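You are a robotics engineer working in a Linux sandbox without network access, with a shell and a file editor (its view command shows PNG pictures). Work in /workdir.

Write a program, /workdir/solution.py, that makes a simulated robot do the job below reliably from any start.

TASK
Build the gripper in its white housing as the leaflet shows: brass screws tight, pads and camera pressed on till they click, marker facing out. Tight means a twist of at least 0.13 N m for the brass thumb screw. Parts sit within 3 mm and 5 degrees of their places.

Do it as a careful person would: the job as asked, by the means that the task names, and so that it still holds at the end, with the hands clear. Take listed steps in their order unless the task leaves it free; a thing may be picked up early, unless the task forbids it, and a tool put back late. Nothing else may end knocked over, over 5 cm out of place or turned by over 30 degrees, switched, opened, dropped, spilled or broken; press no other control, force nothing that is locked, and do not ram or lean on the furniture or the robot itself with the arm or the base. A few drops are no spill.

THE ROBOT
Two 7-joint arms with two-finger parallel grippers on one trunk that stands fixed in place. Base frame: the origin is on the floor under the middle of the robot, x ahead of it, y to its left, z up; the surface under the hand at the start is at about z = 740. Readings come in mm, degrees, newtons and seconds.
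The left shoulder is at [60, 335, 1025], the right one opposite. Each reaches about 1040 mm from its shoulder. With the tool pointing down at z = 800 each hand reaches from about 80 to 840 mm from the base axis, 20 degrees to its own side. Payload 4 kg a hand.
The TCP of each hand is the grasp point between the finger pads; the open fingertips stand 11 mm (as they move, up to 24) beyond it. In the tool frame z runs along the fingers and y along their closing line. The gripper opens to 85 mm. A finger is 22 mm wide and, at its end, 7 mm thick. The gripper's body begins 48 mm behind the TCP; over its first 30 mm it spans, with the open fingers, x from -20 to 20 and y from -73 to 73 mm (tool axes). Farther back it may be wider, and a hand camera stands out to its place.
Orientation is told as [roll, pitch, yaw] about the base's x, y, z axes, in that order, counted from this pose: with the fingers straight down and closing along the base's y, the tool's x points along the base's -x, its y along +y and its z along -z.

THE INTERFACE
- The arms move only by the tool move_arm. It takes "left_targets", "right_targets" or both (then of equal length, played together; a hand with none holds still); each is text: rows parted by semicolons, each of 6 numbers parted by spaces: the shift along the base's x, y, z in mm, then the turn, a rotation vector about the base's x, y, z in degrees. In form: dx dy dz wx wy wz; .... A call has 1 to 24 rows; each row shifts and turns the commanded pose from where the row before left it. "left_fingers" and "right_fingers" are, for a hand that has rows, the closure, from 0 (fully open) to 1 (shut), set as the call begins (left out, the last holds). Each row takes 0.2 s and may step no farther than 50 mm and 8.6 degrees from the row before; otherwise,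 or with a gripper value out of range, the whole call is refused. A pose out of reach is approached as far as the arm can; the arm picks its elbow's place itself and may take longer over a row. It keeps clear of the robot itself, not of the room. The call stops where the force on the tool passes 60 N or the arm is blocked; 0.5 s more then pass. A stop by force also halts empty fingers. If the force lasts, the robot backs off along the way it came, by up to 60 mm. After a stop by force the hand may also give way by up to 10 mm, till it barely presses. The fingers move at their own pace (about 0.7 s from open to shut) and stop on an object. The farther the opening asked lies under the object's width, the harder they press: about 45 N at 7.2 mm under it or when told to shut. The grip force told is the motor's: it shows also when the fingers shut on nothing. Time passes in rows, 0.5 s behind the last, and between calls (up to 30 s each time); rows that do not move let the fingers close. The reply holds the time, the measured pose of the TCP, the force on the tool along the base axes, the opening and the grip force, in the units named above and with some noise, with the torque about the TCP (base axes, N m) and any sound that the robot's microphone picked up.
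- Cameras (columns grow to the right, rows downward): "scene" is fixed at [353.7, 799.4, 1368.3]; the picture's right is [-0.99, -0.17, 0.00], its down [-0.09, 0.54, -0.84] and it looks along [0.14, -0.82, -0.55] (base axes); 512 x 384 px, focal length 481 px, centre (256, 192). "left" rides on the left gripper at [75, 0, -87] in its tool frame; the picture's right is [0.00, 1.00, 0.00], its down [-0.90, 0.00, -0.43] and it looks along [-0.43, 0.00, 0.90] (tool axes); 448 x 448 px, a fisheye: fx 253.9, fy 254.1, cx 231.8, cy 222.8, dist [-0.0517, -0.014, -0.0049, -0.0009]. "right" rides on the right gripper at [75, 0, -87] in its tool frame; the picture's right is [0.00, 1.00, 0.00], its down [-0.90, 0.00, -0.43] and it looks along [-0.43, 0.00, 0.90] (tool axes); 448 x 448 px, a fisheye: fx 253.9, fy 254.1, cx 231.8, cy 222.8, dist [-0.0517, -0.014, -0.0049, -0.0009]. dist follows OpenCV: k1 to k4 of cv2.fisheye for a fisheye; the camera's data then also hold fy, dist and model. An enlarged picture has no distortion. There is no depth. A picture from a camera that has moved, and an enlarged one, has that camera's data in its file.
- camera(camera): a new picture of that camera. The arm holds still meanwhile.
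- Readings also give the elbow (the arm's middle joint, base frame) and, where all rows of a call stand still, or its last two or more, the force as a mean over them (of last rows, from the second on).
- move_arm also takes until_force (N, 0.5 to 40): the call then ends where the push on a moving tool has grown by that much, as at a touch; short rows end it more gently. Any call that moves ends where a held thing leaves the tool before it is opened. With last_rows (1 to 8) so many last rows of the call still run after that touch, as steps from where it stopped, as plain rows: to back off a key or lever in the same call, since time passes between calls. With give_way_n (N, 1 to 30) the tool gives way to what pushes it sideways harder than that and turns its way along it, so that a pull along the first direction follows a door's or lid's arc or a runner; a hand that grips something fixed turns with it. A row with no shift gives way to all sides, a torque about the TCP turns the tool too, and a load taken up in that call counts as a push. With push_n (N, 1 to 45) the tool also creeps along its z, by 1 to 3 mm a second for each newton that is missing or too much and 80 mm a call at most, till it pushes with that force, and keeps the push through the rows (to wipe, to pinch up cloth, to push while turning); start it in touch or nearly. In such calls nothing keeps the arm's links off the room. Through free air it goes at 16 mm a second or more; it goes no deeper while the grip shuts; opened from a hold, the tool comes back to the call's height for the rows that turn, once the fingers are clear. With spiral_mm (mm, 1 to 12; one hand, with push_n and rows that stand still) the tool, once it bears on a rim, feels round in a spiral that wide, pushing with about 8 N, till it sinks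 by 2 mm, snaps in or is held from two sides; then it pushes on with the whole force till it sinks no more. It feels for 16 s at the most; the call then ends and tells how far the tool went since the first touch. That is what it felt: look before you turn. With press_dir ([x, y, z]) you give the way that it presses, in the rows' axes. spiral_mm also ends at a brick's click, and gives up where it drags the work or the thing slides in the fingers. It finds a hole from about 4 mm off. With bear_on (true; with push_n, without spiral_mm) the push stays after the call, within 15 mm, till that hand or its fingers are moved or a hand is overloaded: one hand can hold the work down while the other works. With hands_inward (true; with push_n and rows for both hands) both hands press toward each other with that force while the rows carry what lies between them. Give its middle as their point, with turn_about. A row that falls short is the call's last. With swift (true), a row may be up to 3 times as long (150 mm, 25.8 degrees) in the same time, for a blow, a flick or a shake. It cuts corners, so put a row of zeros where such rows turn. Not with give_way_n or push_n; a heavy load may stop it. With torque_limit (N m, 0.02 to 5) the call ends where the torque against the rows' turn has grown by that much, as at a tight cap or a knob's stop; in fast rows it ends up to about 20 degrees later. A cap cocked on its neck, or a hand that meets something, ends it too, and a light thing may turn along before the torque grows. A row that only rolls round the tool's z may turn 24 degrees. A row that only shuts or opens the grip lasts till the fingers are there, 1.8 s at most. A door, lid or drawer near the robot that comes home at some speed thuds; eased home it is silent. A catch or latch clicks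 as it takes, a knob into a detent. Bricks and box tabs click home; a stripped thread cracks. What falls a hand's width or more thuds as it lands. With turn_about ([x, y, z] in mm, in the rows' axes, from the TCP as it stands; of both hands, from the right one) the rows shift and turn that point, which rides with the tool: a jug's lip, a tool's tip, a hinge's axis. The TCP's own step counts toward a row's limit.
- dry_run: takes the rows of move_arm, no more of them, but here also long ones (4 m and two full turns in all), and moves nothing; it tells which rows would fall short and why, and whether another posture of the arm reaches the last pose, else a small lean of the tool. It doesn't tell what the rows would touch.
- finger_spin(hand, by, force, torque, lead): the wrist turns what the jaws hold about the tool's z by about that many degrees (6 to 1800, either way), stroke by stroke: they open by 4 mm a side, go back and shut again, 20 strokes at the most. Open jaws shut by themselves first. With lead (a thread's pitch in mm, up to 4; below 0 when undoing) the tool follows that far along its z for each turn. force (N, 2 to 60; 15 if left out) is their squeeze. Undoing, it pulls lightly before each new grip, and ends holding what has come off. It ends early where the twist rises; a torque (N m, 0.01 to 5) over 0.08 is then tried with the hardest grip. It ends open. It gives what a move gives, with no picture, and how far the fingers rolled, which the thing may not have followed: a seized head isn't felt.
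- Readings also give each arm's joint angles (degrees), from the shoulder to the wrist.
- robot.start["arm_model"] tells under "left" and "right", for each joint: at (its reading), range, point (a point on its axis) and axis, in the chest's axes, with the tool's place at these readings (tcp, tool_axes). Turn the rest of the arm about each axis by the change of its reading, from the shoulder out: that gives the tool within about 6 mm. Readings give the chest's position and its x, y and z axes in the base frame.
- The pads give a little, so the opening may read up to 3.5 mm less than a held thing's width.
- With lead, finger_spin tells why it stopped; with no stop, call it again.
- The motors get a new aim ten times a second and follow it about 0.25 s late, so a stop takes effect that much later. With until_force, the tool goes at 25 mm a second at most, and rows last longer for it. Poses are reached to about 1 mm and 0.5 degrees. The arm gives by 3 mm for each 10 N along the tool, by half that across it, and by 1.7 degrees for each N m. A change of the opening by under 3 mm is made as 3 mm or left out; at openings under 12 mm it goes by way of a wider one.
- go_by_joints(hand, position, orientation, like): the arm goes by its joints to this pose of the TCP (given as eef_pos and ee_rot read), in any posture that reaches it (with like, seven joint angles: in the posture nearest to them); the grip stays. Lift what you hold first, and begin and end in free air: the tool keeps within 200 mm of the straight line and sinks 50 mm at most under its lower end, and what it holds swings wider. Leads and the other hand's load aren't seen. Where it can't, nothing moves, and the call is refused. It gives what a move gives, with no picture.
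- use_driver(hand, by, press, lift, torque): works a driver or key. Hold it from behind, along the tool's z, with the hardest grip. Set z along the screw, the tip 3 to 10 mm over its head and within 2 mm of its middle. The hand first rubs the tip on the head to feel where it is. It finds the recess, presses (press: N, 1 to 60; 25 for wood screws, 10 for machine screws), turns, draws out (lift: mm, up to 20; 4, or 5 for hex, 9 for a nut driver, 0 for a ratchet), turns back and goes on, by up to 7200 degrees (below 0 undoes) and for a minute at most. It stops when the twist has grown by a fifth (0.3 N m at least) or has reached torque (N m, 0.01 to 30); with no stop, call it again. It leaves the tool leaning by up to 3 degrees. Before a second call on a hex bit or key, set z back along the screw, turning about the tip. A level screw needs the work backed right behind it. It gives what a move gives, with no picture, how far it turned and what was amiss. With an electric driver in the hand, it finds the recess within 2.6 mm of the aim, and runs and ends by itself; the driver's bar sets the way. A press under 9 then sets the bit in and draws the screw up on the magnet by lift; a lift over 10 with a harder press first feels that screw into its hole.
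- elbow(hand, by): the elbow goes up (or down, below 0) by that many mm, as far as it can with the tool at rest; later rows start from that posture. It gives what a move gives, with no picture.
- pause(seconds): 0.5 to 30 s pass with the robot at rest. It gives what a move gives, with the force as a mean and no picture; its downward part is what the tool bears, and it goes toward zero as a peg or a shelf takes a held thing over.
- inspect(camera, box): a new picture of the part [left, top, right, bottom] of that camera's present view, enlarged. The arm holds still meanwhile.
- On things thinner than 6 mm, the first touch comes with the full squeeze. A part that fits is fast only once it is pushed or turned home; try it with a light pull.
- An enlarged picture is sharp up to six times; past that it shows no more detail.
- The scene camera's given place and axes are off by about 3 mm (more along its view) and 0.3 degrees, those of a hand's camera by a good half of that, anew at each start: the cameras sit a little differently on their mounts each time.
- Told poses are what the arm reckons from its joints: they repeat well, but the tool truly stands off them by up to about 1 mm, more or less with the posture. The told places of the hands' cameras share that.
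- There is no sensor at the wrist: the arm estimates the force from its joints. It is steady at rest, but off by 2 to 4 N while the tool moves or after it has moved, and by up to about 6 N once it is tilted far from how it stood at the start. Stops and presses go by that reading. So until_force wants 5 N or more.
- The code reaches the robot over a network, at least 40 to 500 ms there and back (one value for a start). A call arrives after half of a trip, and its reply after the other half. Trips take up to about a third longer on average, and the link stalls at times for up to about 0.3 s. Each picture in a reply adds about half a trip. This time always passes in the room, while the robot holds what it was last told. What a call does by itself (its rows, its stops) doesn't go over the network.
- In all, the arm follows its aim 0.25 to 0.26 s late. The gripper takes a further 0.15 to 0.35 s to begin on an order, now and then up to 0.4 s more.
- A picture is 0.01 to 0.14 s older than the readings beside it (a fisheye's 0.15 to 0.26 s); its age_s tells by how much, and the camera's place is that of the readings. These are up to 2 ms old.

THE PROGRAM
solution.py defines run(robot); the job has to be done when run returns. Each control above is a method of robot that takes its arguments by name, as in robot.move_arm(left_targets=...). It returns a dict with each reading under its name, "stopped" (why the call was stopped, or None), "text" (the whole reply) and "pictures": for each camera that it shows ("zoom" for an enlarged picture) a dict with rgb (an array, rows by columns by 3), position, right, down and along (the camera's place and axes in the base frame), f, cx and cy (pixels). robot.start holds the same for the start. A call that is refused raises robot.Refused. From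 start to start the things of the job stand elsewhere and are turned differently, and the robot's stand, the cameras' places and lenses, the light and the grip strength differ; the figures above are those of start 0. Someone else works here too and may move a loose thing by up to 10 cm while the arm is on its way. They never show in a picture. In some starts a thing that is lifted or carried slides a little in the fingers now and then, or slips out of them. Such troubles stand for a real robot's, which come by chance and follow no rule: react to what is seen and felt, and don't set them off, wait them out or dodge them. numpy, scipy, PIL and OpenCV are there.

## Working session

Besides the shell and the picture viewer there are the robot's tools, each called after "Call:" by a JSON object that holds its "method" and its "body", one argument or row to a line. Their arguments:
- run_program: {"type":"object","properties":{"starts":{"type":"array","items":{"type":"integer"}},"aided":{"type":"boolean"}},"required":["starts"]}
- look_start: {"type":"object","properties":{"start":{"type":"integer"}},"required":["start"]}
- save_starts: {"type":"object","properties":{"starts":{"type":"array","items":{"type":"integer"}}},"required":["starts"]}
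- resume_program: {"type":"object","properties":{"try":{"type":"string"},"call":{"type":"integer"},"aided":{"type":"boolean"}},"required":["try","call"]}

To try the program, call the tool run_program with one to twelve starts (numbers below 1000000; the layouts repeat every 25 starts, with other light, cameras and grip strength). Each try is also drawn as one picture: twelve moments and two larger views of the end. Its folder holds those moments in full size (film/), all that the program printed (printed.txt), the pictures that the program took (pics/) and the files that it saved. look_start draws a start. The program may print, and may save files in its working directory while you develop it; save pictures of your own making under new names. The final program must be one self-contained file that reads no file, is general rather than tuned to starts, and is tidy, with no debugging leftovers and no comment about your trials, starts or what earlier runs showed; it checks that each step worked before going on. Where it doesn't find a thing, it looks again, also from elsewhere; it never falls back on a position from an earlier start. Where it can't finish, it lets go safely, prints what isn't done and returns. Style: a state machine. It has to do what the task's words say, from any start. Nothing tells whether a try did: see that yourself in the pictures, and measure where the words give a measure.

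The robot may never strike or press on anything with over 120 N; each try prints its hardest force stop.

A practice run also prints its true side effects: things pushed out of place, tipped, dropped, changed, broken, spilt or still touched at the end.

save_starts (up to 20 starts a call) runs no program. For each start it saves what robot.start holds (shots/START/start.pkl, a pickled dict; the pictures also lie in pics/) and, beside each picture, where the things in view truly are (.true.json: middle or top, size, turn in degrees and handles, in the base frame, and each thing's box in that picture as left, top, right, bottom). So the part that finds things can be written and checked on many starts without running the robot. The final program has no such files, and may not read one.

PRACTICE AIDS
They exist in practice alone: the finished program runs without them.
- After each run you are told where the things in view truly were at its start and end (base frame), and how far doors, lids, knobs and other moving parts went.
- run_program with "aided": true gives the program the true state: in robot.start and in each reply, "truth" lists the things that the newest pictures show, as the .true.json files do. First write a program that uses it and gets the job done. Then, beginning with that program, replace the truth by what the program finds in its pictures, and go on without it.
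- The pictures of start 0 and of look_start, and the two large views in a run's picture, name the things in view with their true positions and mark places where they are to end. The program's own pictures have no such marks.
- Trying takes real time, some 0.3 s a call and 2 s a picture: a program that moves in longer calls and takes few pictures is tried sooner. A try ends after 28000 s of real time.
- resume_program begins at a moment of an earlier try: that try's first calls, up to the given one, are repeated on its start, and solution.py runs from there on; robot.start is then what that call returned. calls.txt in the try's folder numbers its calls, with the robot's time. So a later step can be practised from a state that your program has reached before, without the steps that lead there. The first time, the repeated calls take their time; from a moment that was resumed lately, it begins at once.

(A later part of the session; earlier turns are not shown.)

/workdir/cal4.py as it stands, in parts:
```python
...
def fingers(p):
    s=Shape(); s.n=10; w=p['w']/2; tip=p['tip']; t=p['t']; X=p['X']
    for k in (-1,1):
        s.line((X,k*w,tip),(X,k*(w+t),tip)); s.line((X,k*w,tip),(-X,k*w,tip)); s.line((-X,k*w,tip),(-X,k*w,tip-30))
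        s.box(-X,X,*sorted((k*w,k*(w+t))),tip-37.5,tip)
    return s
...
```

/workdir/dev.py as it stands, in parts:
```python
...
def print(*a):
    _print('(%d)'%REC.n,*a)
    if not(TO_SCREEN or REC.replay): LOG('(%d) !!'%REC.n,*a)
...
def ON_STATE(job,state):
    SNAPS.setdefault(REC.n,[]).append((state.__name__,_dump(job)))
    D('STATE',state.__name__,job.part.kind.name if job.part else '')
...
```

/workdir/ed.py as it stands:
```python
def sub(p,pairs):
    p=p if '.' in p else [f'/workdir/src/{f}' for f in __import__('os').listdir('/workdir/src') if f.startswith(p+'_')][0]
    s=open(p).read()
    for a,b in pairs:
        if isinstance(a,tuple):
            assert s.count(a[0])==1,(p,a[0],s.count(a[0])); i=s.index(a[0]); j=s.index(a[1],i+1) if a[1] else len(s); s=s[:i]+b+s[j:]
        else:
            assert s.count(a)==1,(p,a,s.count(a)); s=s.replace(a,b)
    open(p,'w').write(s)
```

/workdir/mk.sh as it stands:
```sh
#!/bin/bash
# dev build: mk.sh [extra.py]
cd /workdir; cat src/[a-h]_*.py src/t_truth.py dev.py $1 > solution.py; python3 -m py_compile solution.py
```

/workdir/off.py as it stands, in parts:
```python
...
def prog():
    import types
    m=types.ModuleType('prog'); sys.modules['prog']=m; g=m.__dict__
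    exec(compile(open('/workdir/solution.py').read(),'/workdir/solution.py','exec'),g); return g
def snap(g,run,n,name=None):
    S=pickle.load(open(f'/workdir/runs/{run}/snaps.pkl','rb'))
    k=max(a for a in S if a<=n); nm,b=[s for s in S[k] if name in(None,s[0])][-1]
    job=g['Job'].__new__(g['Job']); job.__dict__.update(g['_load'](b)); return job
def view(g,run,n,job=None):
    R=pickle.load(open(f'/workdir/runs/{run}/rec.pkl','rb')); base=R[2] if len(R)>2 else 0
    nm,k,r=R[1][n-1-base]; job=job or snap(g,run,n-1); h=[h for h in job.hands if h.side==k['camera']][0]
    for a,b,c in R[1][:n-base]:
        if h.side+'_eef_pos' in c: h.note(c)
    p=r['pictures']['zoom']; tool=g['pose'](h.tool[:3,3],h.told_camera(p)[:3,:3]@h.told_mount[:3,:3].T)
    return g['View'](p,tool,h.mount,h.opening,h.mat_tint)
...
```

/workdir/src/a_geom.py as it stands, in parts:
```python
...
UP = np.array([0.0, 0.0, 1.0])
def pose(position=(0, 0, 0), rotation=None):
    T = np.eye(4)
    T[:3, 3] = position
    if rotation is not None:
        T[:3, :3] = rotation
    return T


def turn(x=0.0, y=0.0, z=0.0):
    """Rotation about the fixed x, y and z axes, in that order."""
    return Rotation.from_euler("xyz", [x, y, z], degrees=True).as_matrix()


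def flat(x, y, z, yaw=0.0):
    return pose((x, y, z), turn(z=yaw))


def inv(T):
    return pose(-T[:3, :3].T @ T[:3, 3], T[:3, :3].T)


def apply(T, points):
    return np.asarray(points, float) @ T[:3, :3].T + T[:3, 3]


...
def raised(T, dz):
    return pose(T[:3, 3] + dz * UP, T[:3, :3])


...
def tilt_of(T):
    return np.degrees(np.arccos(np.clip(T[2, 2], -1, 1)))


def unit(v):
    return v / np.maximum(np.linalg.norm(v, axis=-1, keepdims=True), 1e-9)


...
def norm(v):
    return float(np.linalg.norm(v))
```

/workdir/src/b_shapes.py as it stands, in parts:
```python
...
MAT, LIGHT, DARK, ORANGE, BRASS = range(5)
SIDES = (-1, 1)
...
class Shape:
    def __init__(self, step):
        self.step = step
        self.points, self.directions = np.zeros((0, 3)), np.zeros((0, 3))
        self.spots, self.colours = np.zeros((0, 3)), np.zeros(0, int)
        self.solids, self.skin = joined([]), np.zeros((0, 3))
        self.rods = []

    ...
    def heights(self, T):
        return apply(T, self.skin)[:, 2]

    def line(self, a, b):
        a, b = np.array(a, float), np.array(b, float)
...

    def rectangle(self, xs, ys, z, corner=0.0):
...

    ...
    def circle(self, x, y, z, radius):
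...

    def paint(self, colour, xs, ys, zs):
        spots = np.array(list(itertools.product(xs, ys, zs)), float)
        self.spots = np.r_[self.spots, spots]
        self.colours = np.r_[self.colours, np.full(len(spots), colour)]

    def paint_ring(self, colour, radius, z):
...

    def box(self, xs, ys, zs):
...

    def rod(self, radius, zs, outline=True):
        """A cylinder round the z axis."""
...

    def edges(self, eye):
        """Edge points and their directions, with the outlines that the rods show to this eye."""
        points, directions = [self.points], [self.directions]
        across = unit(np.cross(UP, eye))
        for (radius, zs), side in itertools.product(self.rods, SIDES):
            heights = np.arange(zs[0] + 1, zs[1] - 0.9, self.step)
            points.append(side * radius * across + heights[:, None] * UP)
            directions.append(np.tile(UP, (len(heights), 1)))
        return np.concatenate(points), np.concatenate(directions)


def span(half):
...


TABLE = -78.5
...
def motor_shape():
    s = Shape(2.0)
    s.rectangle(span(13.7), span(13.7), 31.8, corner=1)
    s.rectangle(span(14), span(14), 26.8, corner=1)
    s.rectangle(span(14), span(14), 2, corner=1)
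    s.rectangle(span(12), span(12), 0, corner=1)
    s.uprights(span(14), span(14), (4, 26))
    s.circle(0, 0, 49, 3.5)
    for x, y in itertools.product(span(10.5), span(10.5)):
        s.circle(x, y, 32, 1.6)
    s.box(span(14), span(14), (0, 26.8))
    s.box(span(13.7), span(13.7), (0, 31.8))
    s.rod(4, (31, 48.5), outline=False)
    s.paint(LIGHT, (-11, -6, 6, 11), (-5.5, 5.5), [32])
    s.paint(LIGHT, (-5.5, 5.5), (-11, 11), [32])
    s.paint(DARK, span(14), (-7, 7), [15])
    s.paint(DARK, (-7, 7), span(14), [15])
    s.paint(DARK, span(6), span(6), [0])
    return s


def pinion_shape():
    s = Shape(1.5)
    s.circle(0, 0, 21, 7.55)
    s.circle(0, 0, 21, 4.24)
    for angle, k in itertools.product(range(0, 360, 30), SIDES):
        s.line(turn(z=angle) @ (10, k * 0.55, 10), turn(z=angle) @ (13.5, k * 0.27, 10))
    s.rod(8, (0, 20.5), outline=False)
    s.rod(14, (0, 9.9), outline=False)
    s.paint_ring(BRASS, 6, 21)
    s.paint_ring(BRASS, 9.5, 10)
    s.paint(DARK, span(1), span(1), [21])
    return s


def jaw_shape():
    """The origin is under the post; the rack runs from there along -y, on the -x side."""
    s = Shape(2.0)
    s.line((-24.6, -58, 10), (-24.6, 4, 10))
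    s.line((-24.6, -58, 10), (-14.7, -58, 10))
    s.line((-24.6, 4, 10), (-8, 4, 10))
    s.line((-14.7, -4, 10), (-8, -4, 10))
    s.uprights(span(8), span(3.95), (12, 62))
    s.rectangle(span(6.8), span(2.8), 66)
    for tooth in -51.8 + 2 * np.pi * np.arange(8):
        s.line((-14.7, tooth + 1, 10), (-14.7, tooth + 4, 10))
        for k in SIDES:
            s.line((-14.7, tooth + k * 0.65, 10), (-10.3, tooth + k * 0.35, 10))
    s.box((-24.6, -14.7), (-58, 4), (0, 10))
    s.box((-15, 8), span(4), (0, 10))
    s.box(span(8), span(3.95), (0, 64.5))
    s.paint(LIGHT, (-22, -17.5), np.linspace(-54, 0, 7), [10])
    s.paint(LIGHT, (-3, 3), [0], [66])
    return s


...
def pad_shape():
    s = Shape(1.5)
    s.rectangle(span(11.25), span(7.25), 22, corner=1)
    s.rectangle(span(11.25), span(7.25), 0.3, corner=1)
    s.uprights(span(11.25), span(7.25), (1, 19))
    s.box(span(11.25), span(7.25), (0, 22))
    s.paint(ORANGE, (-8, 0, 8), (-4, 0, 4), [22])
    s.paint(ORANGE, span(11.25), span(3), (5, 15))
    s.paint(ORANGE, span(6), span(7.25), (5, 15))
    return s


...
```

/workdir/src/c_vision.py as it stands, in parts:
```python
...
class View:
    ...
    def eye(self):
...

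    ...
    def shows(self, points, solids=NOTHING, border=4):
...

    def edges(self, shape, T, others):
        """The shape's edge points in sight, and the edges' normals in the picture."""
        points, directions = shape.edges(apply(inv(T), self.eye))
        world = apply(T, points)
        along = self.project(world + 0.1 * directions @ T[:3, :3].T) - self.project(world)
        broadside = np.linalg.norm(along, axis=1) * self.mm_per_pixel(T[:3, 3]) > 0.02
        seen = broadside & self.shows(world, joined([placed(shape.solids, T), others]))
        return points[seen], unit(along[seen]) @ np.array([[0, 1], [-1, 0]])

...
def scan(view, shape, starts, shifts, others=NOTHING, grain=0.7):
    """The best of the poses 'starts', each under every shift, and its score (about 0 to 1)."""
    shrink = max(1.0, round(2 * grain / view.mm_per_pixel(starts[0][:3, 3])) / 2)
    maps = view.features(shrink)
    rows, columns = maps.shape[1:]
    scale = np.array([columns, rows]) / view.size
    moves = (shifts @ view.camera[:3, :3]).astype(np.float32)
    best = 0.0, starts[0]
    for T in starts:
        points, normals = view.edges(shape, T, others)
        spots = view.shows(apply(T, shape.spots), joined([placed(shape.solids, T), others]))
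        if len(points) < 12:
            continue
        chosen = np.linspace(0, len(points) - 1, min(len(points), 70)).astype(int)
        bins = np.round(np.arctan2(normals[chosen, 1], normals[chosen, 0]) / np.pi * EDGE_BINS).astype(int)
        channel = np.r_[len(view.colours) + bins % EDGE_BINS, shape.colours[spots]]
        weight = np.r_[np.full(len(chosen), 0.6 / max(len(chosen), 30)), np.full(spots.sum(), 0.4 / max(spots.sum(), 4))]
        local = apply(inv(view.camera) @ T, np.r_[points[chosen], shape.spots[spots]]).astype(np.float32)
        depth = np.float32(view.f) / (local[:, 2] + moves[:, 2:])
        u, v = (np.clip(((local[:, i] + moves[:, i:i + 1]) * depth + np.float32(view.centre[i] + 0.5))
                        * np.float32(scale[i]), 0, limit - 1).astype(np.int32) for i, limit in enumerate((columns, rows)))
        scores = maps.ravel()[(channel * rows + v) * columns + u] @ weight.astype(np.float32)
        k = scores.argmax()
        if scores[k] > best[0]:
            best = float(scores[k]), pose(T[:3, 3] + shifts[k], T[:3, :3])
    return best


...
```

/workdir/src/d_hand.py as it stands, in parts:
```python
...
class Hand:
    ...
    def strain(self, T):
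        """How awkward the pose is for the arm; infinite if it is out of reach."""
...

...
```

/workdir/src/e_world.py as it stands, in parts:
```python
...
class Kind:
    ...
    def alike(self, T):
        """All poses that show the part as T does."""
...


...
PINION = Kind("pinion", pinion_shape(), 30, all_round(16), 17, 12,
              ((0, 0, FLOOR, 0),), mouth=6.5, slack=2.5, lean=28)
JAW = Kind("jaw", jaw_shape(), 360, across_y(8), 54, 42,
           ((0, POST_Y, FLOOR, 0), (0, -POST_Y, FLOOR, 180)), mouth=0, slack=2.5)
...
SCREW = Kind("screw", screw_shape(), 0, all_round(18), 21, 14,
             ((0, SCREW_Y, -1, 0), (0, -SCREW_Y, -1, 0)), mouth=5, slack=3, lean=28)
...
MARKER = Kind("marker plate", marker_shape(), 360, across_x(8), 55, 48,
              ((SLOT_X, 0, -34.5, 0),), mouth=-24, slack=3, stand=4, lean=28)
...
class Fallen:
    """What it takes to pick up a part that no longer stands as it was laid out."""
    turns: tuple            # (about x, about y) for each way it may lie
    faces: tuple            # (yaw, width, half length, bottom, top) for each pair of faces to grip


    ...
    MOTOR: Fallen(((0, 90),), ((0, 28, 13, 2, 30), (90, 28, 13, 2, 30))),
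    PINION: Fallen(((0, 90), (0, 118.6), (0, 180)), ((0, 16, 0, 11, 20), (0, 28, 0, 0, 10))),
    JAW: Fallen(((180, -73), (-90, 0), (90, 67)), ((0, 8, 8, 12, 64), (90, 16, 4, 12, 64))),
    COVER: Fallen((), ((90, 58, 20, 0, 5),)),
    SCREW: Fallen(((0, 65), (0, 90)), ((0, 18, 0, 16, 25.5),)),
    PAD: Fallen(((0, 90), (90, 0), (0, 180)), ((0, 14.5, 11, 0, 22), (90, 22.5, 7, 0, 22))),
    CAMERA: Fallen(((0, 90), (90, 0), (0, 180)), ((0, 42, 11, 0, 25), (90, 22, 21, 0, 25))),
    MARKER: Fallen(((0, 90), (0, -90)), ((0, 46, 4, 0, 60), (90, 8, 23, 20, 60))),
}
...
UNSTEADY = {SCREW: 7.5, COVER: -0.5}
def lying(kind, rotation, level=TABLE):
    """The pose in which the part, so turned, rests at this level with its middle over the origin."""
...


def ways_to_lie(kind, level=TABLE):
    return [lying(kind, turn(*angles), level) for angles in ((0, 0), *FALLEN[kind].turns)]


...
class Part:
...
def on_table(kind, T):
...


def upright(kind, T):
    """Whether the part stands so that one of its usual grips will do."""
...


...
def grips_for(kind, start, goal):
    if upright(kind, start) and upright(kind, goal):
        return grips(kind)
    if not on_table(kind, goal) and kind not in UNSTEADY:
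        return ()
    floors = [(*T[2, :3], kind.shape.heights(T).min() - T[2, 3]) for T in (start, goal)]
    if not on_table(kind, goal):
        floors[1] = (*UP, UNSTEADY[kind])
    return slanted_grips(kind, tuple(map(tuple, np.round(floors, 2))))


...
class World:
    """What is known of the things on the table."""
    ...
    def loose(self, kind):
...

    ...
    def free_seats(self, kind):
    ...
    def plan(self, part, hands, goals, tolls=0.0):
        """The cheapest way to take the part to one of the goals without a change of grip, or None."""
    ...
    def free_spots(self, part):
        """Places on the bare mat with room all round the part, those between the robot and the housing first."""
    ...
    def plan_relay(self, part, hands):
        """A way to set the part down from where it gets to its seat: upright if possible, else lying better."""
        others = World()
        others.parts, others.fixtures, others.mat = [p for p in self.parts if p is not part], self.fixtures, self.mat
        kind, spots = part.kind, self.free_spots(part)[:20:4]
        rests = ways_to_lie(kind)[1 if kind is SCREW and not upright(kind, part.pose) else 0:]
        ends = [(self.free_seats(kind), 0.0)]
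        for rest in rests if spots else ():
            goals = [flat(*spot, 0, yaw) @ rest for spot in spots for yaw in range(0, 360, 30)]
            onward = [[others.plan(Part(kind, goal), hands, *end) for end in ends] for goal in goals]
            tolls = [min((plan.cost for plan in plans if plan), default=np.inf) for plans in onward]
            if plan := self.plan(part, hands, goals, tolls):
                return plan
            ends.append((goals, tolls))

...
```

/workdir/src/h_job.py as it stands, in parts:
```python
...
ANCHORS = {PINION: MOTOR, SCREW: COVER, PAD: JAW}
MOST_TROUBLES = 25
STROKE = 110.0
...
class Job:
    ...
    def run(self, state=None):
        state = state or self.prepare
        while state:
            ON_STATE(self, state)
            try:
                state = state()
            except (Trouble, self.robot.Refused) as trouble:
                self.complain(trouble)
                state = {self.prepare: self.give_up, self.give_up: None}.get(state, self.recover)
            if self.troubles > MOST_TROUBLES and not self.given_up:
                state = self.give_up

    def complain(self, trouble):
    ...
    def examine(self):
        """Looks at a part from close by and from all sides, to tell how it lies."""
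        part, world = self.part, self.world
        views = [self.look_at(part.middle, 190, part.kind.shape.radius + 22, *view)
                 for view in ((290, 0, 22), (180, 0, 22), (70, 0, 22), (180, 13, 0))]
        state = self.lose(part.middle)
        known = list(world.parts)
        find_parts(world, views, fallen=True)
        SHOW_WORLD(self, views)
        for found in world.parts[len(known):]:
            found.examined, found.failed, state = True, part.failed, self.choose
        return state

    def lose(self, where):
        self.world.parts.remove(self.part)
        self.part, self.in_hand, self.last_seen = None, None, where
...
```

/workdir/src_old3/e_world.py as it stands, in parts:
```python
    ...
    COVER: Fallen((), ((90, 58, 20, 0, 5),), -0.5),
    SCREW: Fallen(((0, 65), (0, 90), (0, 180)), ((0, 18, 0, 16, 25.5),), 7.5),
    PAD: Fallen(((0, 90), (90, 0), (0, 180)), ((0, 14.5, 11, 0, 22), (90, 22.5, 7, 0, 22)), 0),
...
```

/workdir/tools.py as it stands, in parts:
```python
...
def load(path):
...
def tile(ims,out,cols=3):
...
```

View /workdir/my/m.png

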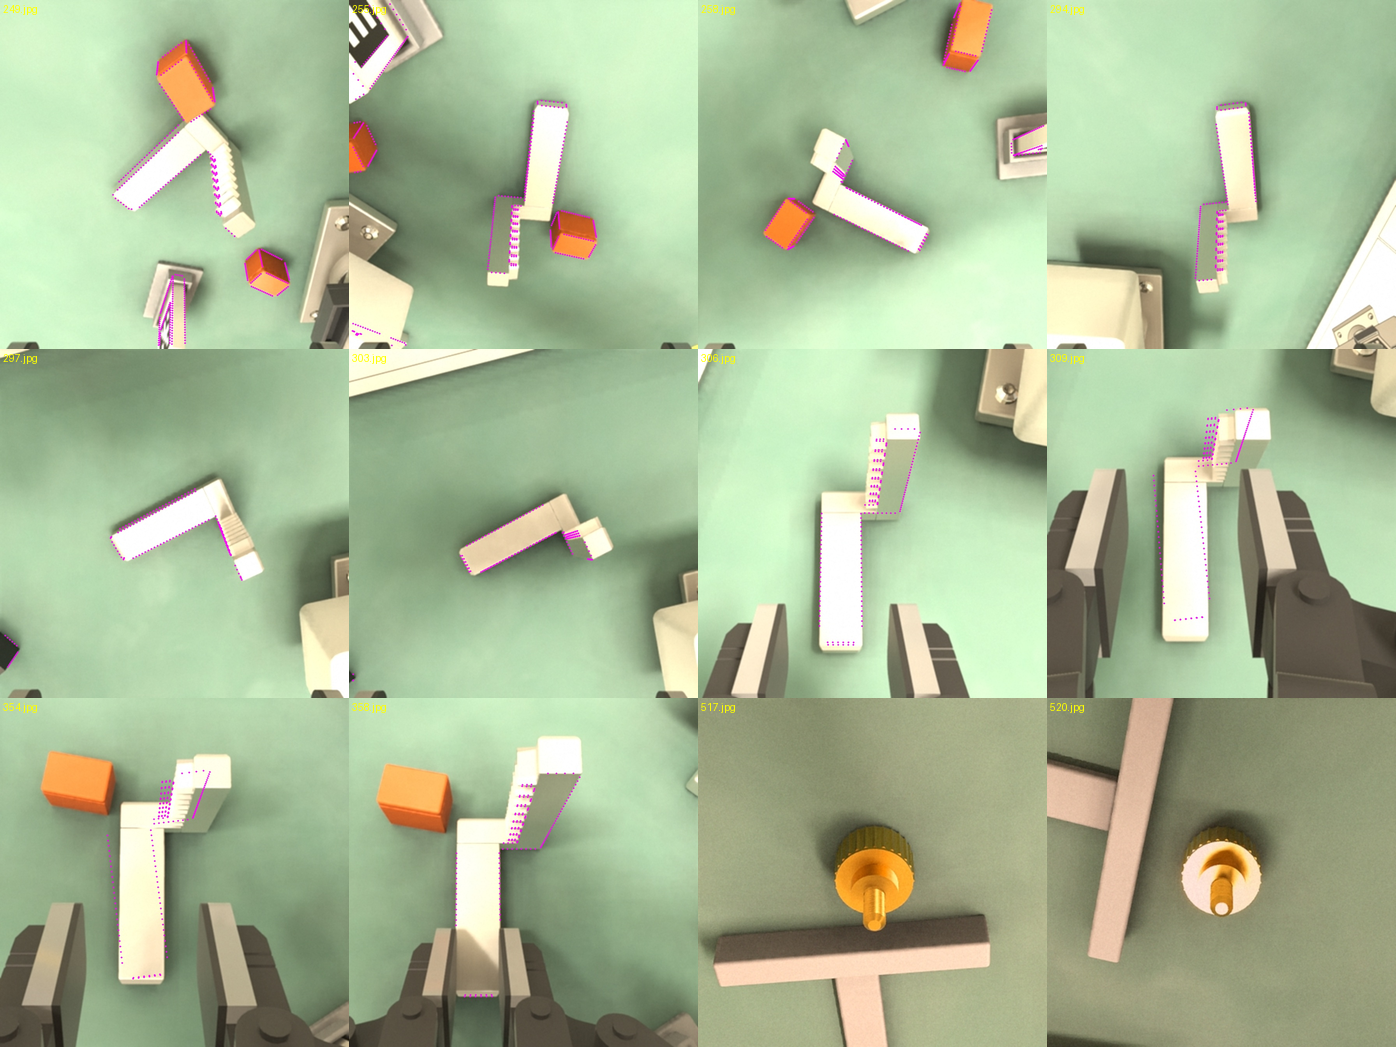

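```bash
cd /workdir; grep -n "spots\|\.colours" src/[a-h]*.py | cut -c1-200; python3 - <<'E'
from ed import sub
sub('b',[
('''        self.spots, self.colours = np.zeros((0, 3)), np.zeros(0, int)
''','''        self.standing = None        # the edge points after this many count only where the thing has fallen
        self.spots, self.colours, self.shine = np.zeros((0, 3)), np.zeros(0, int), np.zeros((0, 3))
'''),
('''    def paint(self, colour, xs, ys, zs):
        spots = np.array(list(itertools.product(xs, ys, zs)), float)
        self.spots = np.r_[self.spots, spots]
''','''    def underside(self):
        self.standing = len(self.points)

    def paint(self, colour, xs, ys, zs, shine=(0, 0, 0)):
        """Bright metal mirrors the mat, and shows its own colour only while its normal 'shine' points up."""
        spots = np.array(list(itertools.product(xs, ys, zs)), float)
        self.spots, self.shine = np.r_[self.spots, spots], np.r_[self.shine, np.tile(shine, (len(spots), 1))]
'''),
('''    def edges(self, eye):
        """Edge points and their directions, with the outlines that the rods show to this eye."""
        points, directions = [self.points], [self.directions]
        across = unit(np.cross(UP, eye))
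''','''    def coloured(self, T):
        return ~self.shine.any(axis=1) | (self.shine @ T[2, :3] > 0.7)

    def edges(self, T, eye):
        """Edge points and their directions, with the outlines that the rods show to this eye."""
        count = self.standing if tilt_of(T) < 45 else None
        points, directions = [self.points[:count]], [self.directions[:count]]
        across = unit(np.cross(UP, apply(inv(T), eye)))
'''),
('''    s.rectangle(span(12), span(12), 0, corner=1)
''',''),
('''    s.box(span(14), span(14), (0, 26.8))
''','''    s.underside()
    s.rectangle(span(12), span(12), 0, corner=1)
    s.box(span(14), span(14), (0, 26.8))
'''),
('''    s.paint(LIGHT, (-11, -6, 6, 11), (-5.5, 5.5), [32])
    s.paint(LIGHT, (-5.5, 5.5), (-11, 11), [32])
''','''    s.paint(LIGHT, (-11, -6, 6, 11), (-5.5, 5.5), [32], UP)
    s.paint(LIGHT, (-5.5, 5.5), (-11, 11), [32], UP)
    s.paint(LIGHT, [-14], (-9, -3, 3, 9), [29.3], (-1, 0, 0))
'''),
('''    s.rod(8, (0, 20.5), outline=False)
''','''    s.underside()
    s.circle(0, 0, 0, 4.24)
    s.circle(0, 0, 10, 8.2)
    for angle in range(0, 360, 30):
        s.line(turn(z=angle) @ (14, 0, 0), turn(z=angle) @ (14, 0, 10))
        s.line(turn(z=angle) @ (10, 0, 0), turn(z=angle) @ (13.5, 0, 0))
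    s.rod(8, (0, 20.5), outline=False)
'''),
('''    s.paint_ring(BRASS, 9.5, 10)
''','''    s.paint_ring(BRASS, 9.5, 10)
    s.paint_ring(BRASS, 7, 0)
'''),
('''    s.box((-24.6, -14.7), (-58, 4), (0, 10))
''','''    s.underside()
    sole = ((-14.7, -58), (-24.6, -58), (-24.6, 4), (8, 4), (8, -4), (-14.7, -4))
    for a, b in zip(sole, sole[1:]):
        s.line((*a, 0), (*b, 0))
        s.line((*a, 0), (*a, 10))
    s.line((-14.7, -58, 0), (-14.7, -53, 0))
    s.box((-24.6, -14.7), (-58, 4), (0, 10))
'''),
('''    s.paint(LIGHT, (-22, -17.5), np.linspace(-54, 0, 7), [10])
    s.paint(LIGHT, (-3, 3), [0], [66])
''','''    s.paint(LIGHT, (-22, -17.5), np.linspace(-54, 0, 7), [10], UP)
    s.paint(LIGHT, (-3, 3), [0], [66], UP)
    s.paint(LIGHT, span(5), [-4], np.linspace(4, 60, 6), (0, -1, 0))
    s.paint(LIGHT, (-22, -17.5), [-58], (3, 7), (0, -1, 0))
    s.paint(LIGHT, [-24.6], np.linspace(-54, 0, 6), [5], (-1, 0, 0))
    for k in SIDES:
        s.paint(LIGHT, [k * 8], [0], np.linspace(15, 60, 6), (k, 0, 0))
'''),
('''    s.box(span(11.25), span(7.25), (0, 22))
''','''    s.underside()
    s.rectangle(span(8.3), span(4.3), 0)
    s.box(span(11.25), span(7.25), (0, 22))
'''),
])
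sub('c',[('shape.edges(apply(inv(T), self.eye))','shape.edges(T, self.eye)'),
('spots = view.shows(apply(T, shape.spots),','spots = shape.coloured(T) & view.shows(apply(T, shape.spots),')])
sub('e',[
('# (about x, about y) for each way it may lie','# (turn about its own z, tilt) for each way it may lie'),
('Fallen(((0, 90), (0, 118.6), (0, 180))','Fallen(((15, 90), (15, 118.6), (0, 180))'),
('((180, -73), (-90, 0), (90, 67))','((180, 106.8), (-90, 90), (23, 90))'),
('Fallen(((0, 65), (0, 90)),','Fallen(((0, 65), (0, 90), (0, 180)),'),
('PAD: Fallen(((0, 90), (90, 0),','PAD: Fallen(((0, 90), (90, 90),'),
('CAMERA: Fallen(((0, 90), (90, 0),','CAMERA: Fallen(((0, 90), (90, 90),'),
('((0, 90), (0, -90))','((0, 90), (180, 90))'),
('[lying(kind, turn(*angles), level) for angles in (','[lying(kind, turn(y=tilt) @ turn(z=roll), level) for roll, tilt in ('),
('''    floors = [(*T[2, :3], kind.shape.heights(T).min() - T[2, 3]) for T in (start, goal)]
    if not on_table(kind, goal):
        floors[1] = (*UP, UNSTEADY[kind])
''','''    floors = [(*start[2, :3], kind.shape.heights(start).min() - start[2, 3]),
              (*goal[2, :3], TABLE - goal[2, 3]) if on_table(kind, goal) else (*UP, UNSTEADY[kind])]
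'''),
('''        rests = ways_to_lie(kind)[1 if kind is SCREW and not upright(kind, part.pose) else 0:]
''','''        rests = ways_to_lie(kind)
        if kind is SCREW and not upright(kind, part.pose):
            # It is not stood on its tip again; from its head it is laid over with room for the fingers under it.
            rests = rests[1:] if tilt_of(part.pose) < 135 else [raised(rests[2], 5), rests[3]]
'''),
])
sub('h',[
('MOST_TROUBLES = 25','MOST_TROUBLES, MOST_STEPS = 15, 260'),
('''        while state:
            ON_STATE''','''        for step in itertools.count():
            ON_STATE'''),
('''            if self.troubles > MOST_TROUBLES and not self.given_up:
                state = self.give_up''','''            if not state:
                return
            if (self.troubles > MOST_TROUBLES or step > MOST_STEPS) and not self.given_up:
                state = self.give_up'''),
('''        for found in world.parts[len(known):]:
            found.examined, found.failed, state = True, part.failed, self.choose
        return state''','''        for found in world.parts[len(known):]:
            found.examined, found.failed = True, part.failed
        if part.kind in [found.kind for found in world.parts[len(known):]]:
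            return self.choose
        self.complain(f"it is not clear how the {part.kind.name} lies")
        return state'''),
])
E
sed -n '/def run(self/,/def complain/p' src/h_job.py; python3 -c "
import pickle;S=pickle.load(open('runs/024_start11/snaps.pkl','rb'));print([k for k,v in S.items() if 'choose' in [a for a,b in v]])"
```

```text
src/b_shapes.py:2:# Shapes: what a thing looks like (edges, coloured spots) and the room that it takes (solids).
src/b_shapes.py:67:        self.spots, self.colours = np.zeros((0, 3)), np.zeros(0, int)
src/b_shapes.py:106:        spots = np.array(list(itertools.product(xs, ys, zs)), float)
src/b_shapes.py:107:        self.spots = np.r_[self.spots, spots]
src/b_shapes.py:108:        self.colours = np.r_[self.colours, np.full(len(spots), colour)]
src/c_vision.py:94:            maps = [cv2.resize(colour, size, interpolation=cv2.INTER_AREA) for colour in self.colours]
src/c_vision.py:120:        spots = view.shows(apply(T, shape.spots), joined([placed(shape.solids, T), others]))
src/c_vision.py:125:        channel = np.r_[len(view.colours) + bins % EDGE_BINS, shape.colours[spots]]
src/c_vision.py:126:        weight = np.r_[np.full(len(chosen), 0.6 / max(len(chosen), 30)), np.full(spots.sum(), 0.4 / max(spots.sum(), 4))]
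src/c_vision.py:127:        local = apply(inv(view.camera) @ T, np.r_[points[chosen], shape.spots[spots]]).astype(np.float32)
src/c_vision.py:217:    covered, expected = view.colours[MAT][v, u] < 0.5, hidden(points, view.eye, solids, shrink=0)
src/c_vision.py:225:    small = cv2.resize(view.colours[colour], None, fx=1 / shrink, fy=1 / shrink, interpolation=cv2.INTER_AREA)
src/c_vision.py:248:        self.seen.flat[inside] = np.maximum(self.seen.flat[inside], view.colours[MAT][v, u])
src/e_world.py:293:    def free_spots(self, part):
src/e_world.py:295:        spots = grid((100, 25), (250, 25), (0, 1)) + (-140, 0, TABLE)
src/e_world.py:299:        spots = [spot for spot in spots if self.mat.bare(spot + round_it).mean() > 0.97
src/e_world.py:301:        return sorted((spot[:2] for spot in spots), key=lambda spot: norm(spot - (-140, 0)))
src/e_world.py:307:        kind, spots = part.kind, self.free_spots(part)[:20:4]
src/e_world.py:310:        for rest in rests if spots else ():
src/e_world.py:311:            goals = [flat(*spot, 0, yaw) @ rest for spot in spots for yaw in range(0, 360, 30)]
src/e_world.py:321:        for spot, yaw in itertools.product(self.free_spots(part), (0, -30, 30, -60, 60, -90, 90)):
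    def run(self, state=None):
        state = state or self.prepare
        for step in itertools.count():
            ON_STATE(self, state)
            try:
                state = state()
            except (Trouble, self.robot.Refused) as trouble:
                self.complain(trouble)
                state = {self.prepare: self.give_up, self.give_up: None}.get(state, self.recover)
            if not state:
                return
            if (self.troubles > MOST_TROUBLES or step > MOST_STEPS) and not self.given_up:
                state = self.give_up

    def complain(self, trouble):
[80, 103, 142, 166, 192, 216, 245, 326, 408, 446, 485, 527, 556]
```

```bash
cd /workdir; python3 - <<'E'
from ed import sub
sub('h',[('''                state = {self.prepare: self.give_up, self.give_up: None}.get(state, self.recover)
''','''                state = None if self.given_up else self.recover if self.surveys else self.give_up
''')])
E
cat > x2.py <<'E'
RESUME=('024_start11',245,'choose'); CANDS=True; SEED=2; LEAN=(45,60); MAXT=12; WATCHDOG=1500
DROPS={'screw':2,'pad':2,'camera':1,'marker plate':1}
E
cat drop.py >> x2.py; ./mk.sh x2.py; timeout 200 python3 - <<'E'
import off,time,numpy as np
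g=off.prog(); globals().update({k:v for k,v in g.items() if k[0]!='_' and k!='print'})
job=off.snap(g,'024_start11',245,'choose'); W=job.world; part=W.loose(SCREW)[0]
print([(round(tilt_of(T)),T[2,:3].round(2)) for k in (PINION,JAW,MARKER) for T in ways_to_lie(k)])
t=time.time(); part.pose=flat(48,-243,0)@ways_to_lie(SCREW)[3]
print(W.plan(part,job.hands,W.free_seats(SCREW))); p=W.plan_relay(part,job.hands)
print(p and (p.cost,p.hand.side,180-tilt_of(part.pose@p.grip),180-tilt_of(p.goal@p.grip),tilt_of(p.goal),p.goal[:3,3]),time.time()-t)
E
```

```text
[(0, array([0., 0., 1.])), (90, array([-0.97,  0.26,  0.  ])), (119, array([-0.85,  0.23, -0.48])), (180, array([-0.,  0., -1.])), (0, array([0., 0., 1.])), (107, array([ 0.96,  0.  , -0.29])), (90, array([-0., -1.,  0.])), (90, array([-0.92,  0.39,  0.  ])), (0, array([0., 0., 1.])), (90, array([-1.,  0.,  0.])), (90, array([1., 0., 0.]))]
None
None 5.498323678970337
```

```bash
cd /workdir; timeout 200 python3 - <<'E'
import off,time,numpy as np
g=off.prog(); globals().update({k:v for k,v in g.items() if k[0]!='_' and k!='print'})
np.set_printoptions(precision=1,suppress=True,linewidth=170)
job=off.snap(g,'024_start11',245,'choose'); W=job.world; part=W.loose(SCREW)[0]
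R=ways_to_lie(SCREW); part.pose=flat(48,-243,0)@R[3]
for goal in (raised(R[2],5),raised(R[2],8),R[3]):
    o=grips_for(SCREW,part.pose,goal)
    print(len(o) and [(round(180-tilt_of(part.pose@p)),round(180-tilt_of(goal@p)),round(c,1)) for p,c in zip(o[0],o[2])])
o=grips_for(SCREW,part.pose,raised(R[2],5))
for yaw in range(0,360,60):
    part.pose=flat(48,-243,0,yaw)@R[3]
    print(yaw,[h.strain(part.pose@o[0]).min() for h in job.hands])
E
```

```text
0
[(50, 40, np.float64(13.6)), (55, 35, np.float64(13.8)), (40, 50, np.float64(13.6))]
[(0, 0, np.float64(4.3)), (5, 5, np.float64(4.9)), (10, 10, np.float64(5.7)), (15, 15, np.float64(6.5)), (20, 20, np.float64(6.9)), (25, 25, np.float64(7.9)), (30, 30, np.float64(9.5)), (35, 35, np.float64(10.8)), (40, 40, np.float64(12.1)), (45, 45, np.float64(13.5)), (50, 50, np.float64(15.1)), (55, 55, np.float64(16.8)), (40, 40, np.float64(12.1)), (35, 35, np.float64(10.8)), (30, 30, np.float64(9.5)), (25, 25, np.float64(7.9)), (20, 20, np.float64(6.9)), (15, 15, np.float64(6.5)), (10, 10, np.float64(5.7)), (5, 5, np.float64(4.9)), (0, 0, np.float64(4.3)), (5, 5, np.float64(4.9)), (10, 10, np.float64(5.7)), (15, 15, np.float64(6.5)), (20, 20, np.float64(6.9)), (25, 25, np.float64(7.9)), (30, 30, np.float64(9.5)), (35, 35, np.float64(10.8)), (40, 40, np.float64(12.1)), (45, 45, np.float64(13.5)), (50, 50, np.float64(15.1)), (55, 55, np.float64(16.8)), (40, 40, np.float64(12.1)), (35, 35, np.float64(10.8)), (30, 30, np.float64(9.5)), (25, 25, np.float64(7.9)), (20, 20, np.float64(6.9)), (15, 15, np.float64(6.5)), (10, 10, np.float64(5.7)), (5, 5, np.float64(4.9))]Traceback (most recent call last):
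  File "<stdin>", line 12, in <module>
IndexError: tuple index out of range
```

```bash
cd /workdir; python3 - <<'E'
from ed import sub
sub('e',[('''            # It is not stood on its tip again; from its head it is laid over with room for the fingers under it.
            rests = rests[1:] if tilt_of(part.pose) < 135 else [raised(rests[2], 5), rests[3]]
''','''            # It is not stood on its tip again. From its head it is tipped over, with room under it for the fingers.
            rests = rests[1:] if tilt_of(part.pose) < 135 else [lying(kind, turn(y=110), TABLE + 4), rests[3]]
        starts = [T for T in kind.alike(part.pose) if norm(T[2, :3] - part.pose[2, :3]) < 0.1]
        starts = starts[::1 + len(starts) // 12] if tilt_of(part.pose) > 135 else [part.pose]
'''),
('''            onward = [[others.plan(Part(kind, goal), hands, *end) for end in ends] for goal in goals]
''','''            onward = [[others.plan(Part(kind, goal), hands, *end) for end in ends] for goal in goals]
'''),
('''            if plan := self.plan(part, hands, goals, tolls):
                return plan
''','''            options = [(plan, T) for T in starts if (plan := others.plan(replace(part, pose=T), hands, goals, tolls))]
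            if options:
                plan, part.pose = min(options, key=lambda option: option[0].cost)
                return plan
''')])
sub('a',[('import dataclass, field','import dataclass, field, replace')])
E
./mk.sh x2.py; timeout 300 python3 - <<'E'
import off,time,numpy as np
g=off.prog(); globals().update({k:v for k,v in g.items() if k[0]!='_' and k!='print'})
job=off.snap(g,'024_start11',245,'choose'); W=job.world; part=W.loose(SCREW)[0]
t=time.time(); part.pose=flat(48,-243,0)@ways_to_lie(SCREW)[3]
p=W.plan_relay(part,job.hands)
print(p and (p.cost,p.hand.side,180-tilt_of(part.pose@p.grip),180-tilt_of(p.goal@p.grip),tilt_of(p.goal),p.goal[:3,3]),time.time()-t)
o=grips_for(SCREW,part.pose,lying(SCREW,turn(y=110),TABLE+4)); print(len(o) and o[2])
print(grips_for(SCREW,lying(SCREW,turn(y=110),TABLE+4),W.free_seats(SCREW)[0])[2:])
E
```

```text
None 1.0287325382232666
[10.77 10.83 10.99 11.27 11.66 10.83 10.77]
()
```

```bash
cd /workdir; python3 - <<'E'
from ed import sub
sub('e',[(('    def plan_relay','    def place_to_put'),'''    def plan_turned(self, part, hands, goals, tolls=0.0):
        """As plan; a part that stands on its head may be taken to be turned in any way that shows it alike."""
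        starts = part.kind.alike(part.pose) if tilt_of(part.pose) > 170 else [part.pose]
        options = []
        for part.pose in starts[::1 + len(starts) // 13]:
            if plan := self.plan(part, hands, goals, tolls):
                options.append((plan, part.pose))
        plan, part.pose = min(options, key=lambda option: option[0].cost, default=(None, starts[0]))
        return plan

    def plan_relay(self, part, hands):
        """A way to set the part down from where it gets to its seat: upright if possible, else lying better."""
        others = World()
        others.parts, others.fixtures, others.mat = [p for p in self.parts if p is not part], self.fixtures, self.mat
        kind, rests = part.kind, ways_to_lie(part.kind)
        places = [flat(*spot, 0, yaw) for spot in self.free_spots(part)[:20:4] for yaw in range(0, 360, 30)]
        if not places:
            return None
        if kind is SCREW and tilt_of(part.pose) > 135:
            tipped = lying(kind, turn(y=110), TABLE + 4)
            return (self.plan_turned(part, hands, [T @ tipped for T in places])
                    or self.plan_turned(part, hands, [T @ rests[-1] for T in places]))
        ends = [(self.free_seats(kind), 0.0)]
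        for rest in rests[1:] if kind is SCREW and not upright(kind, part.pose) else rests:
            goals = [T @ rest for T in places]
            onward = [[others.plan(Part(kind, goal), hands, *end) for end in ends] for goal in goals]
            tolls = [min((plan.cost for plan in plans if plan), default=np.inf) for plans in onward]
            if plan := self.plan_turned(part, hands, goals, tolls):
                return plan
            ends.append((goals, tolls))
        return None

''')])
sub('a',[('import dataclass, field, replace','import dataclass, field')])
E
./mk.sh x2.py; timeout 300 python3 - <<'E'
import off,time,numpy as np
g=off.prog(); globals().update({k:v for k,v in g.items() if k[0]!='_' and k!='print'})
job=off.snap(g,'024_start11',245,'choose'); W=job.world; part=W.loose(SCREW)[0]
t=time.time(); part.pose=flat(48,-243,0)@ways_to_lie(SCREW)[3]
p=W.plan_relay(part,job.hands)
print(p and (p.cost,p.hand.side,180-tilt_of(part.pose@p.grip),180-tilt_of(p.goal@p.grip),tilt_of(p.goal),p.goal[:3,3]),time.time()-t)
E
```

```text
(np.float64(12.384107115320468), 'left', np.float64(34.99999999999997), np.float64(35.0), np.float64(110.0), array([-154.71,  105.94,  -57.48])) 2.544039011001587
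```

Call:
{"method": "resume_program", "body": {
  "try": "024_start11",
  "call": 245,
  "aided": true
}}

```text
start 11: the program ran to its end; ended at 1581 s after 537 calls; force stops 0; side effects: none; picture: runs/028_start11/film.png
truly, at the start (base frame, mm): gripper motor middle [705.0, 191.0, 764.0], turned -99.0 degrees; brass pinion middle [408.0, 181.0, 750.0], turned 6.0 degrees; toothed jaw middle [611.0, 132.0, 773.0], turned -129.0 degrees; toothed jaw middle [742.0, 125.0, 773.0], turned 96.0 degrees; gripper cover middle [726.0, -140.0, 754.0], turned -95.0 degrees; marker plate middle [528.0, 12.0, 774.0], turned -109.0 degrees; finger pad middle [549.0, 160.0, 751.0], turned -151.0 degrees; finger pad middle [594.0, 39.0, 751.0], turned -127.0 degrees; brass thumb screw middle [714.0, -254.0, 753.0], turned 23.0 degrees; brass thumb screw middle [608.0, -251.0, 753.0], turned -146.0 degrees; wrist camera middle [704.0, 303.0, 753.0], turned -156.0 degrees; white home button middle [555.0, 405.0, 747.0], turned -90.0 degrees; cover screw holder middle [635.0, -150.0, 747.0], turned -90.0 degrees; marker plate holder middle [528.0, 12.0, 747.0], turned -109.0 degrees; black grip button middle [555.0, 465.0, 747.0], turned -90.0 degrees; marker tile middle [625.0, 435.0, 747.0], turned -78.0 degrees
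truly, at the end (base frame, mm): gripper motor middle [665.0, 30.0, 800.0], turned -180.0 degrees; brass pinion middle [665.0, 30.0, 818.0], turned 44.0 degrees; toothed jaw middle [674.0, 30.0, 841.0], turned -90.0 degrees; toothed jaw middle [656.0, 29.0, 841.0], turned 90.0 degrees; gripper cover middle [665.0, 31.0, 821.0], turned -90.0 degrees; marker plate middle [528.0, 12.0, 774.0], turned -109.0 degrees; finger pad middle [671.0, 80.0, 857.0], turned -90.0 degrees; finger pad middle [673.0, 75.0, 835.0], turned -89.0 degrees; brass thumb screw middle [665.0, 102.0, 826.0], turned -78.0 degrees; brass thumb screw middle [665.0, -42.0, 826.0], turned -23.0 degrees; wrist camera middle [704.0, 303.0, 753.0], turned -156.0 degrees; gripper leaflet middle [927.0, 36.0, 873.0], turned -91.0 degrees; blue camera body middle [417.0, -560.0, 761.0], turned -80.0 degrees; marker plate holder middle [528.0, 12.0, 747.0], turned -109.0 degrees; black ring light middle [520.0, -437.0, 747.0], turned -90.0 degrees; camera lens middle [415.0, -633.0, 758.0], turned -90.0 degrees
(260) test: let go
(295) test: let go
(525) test: let go
(561) test: let go
(601) the pad does not go in
(614) the pad does not go in
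(625) the pad does not go in
(677) the pad is not seen in its place
(737) the pad is not seen in its place
(782) WATCHDOG
(782) STOP
(782) real 1201 s, cpu 138 s
```

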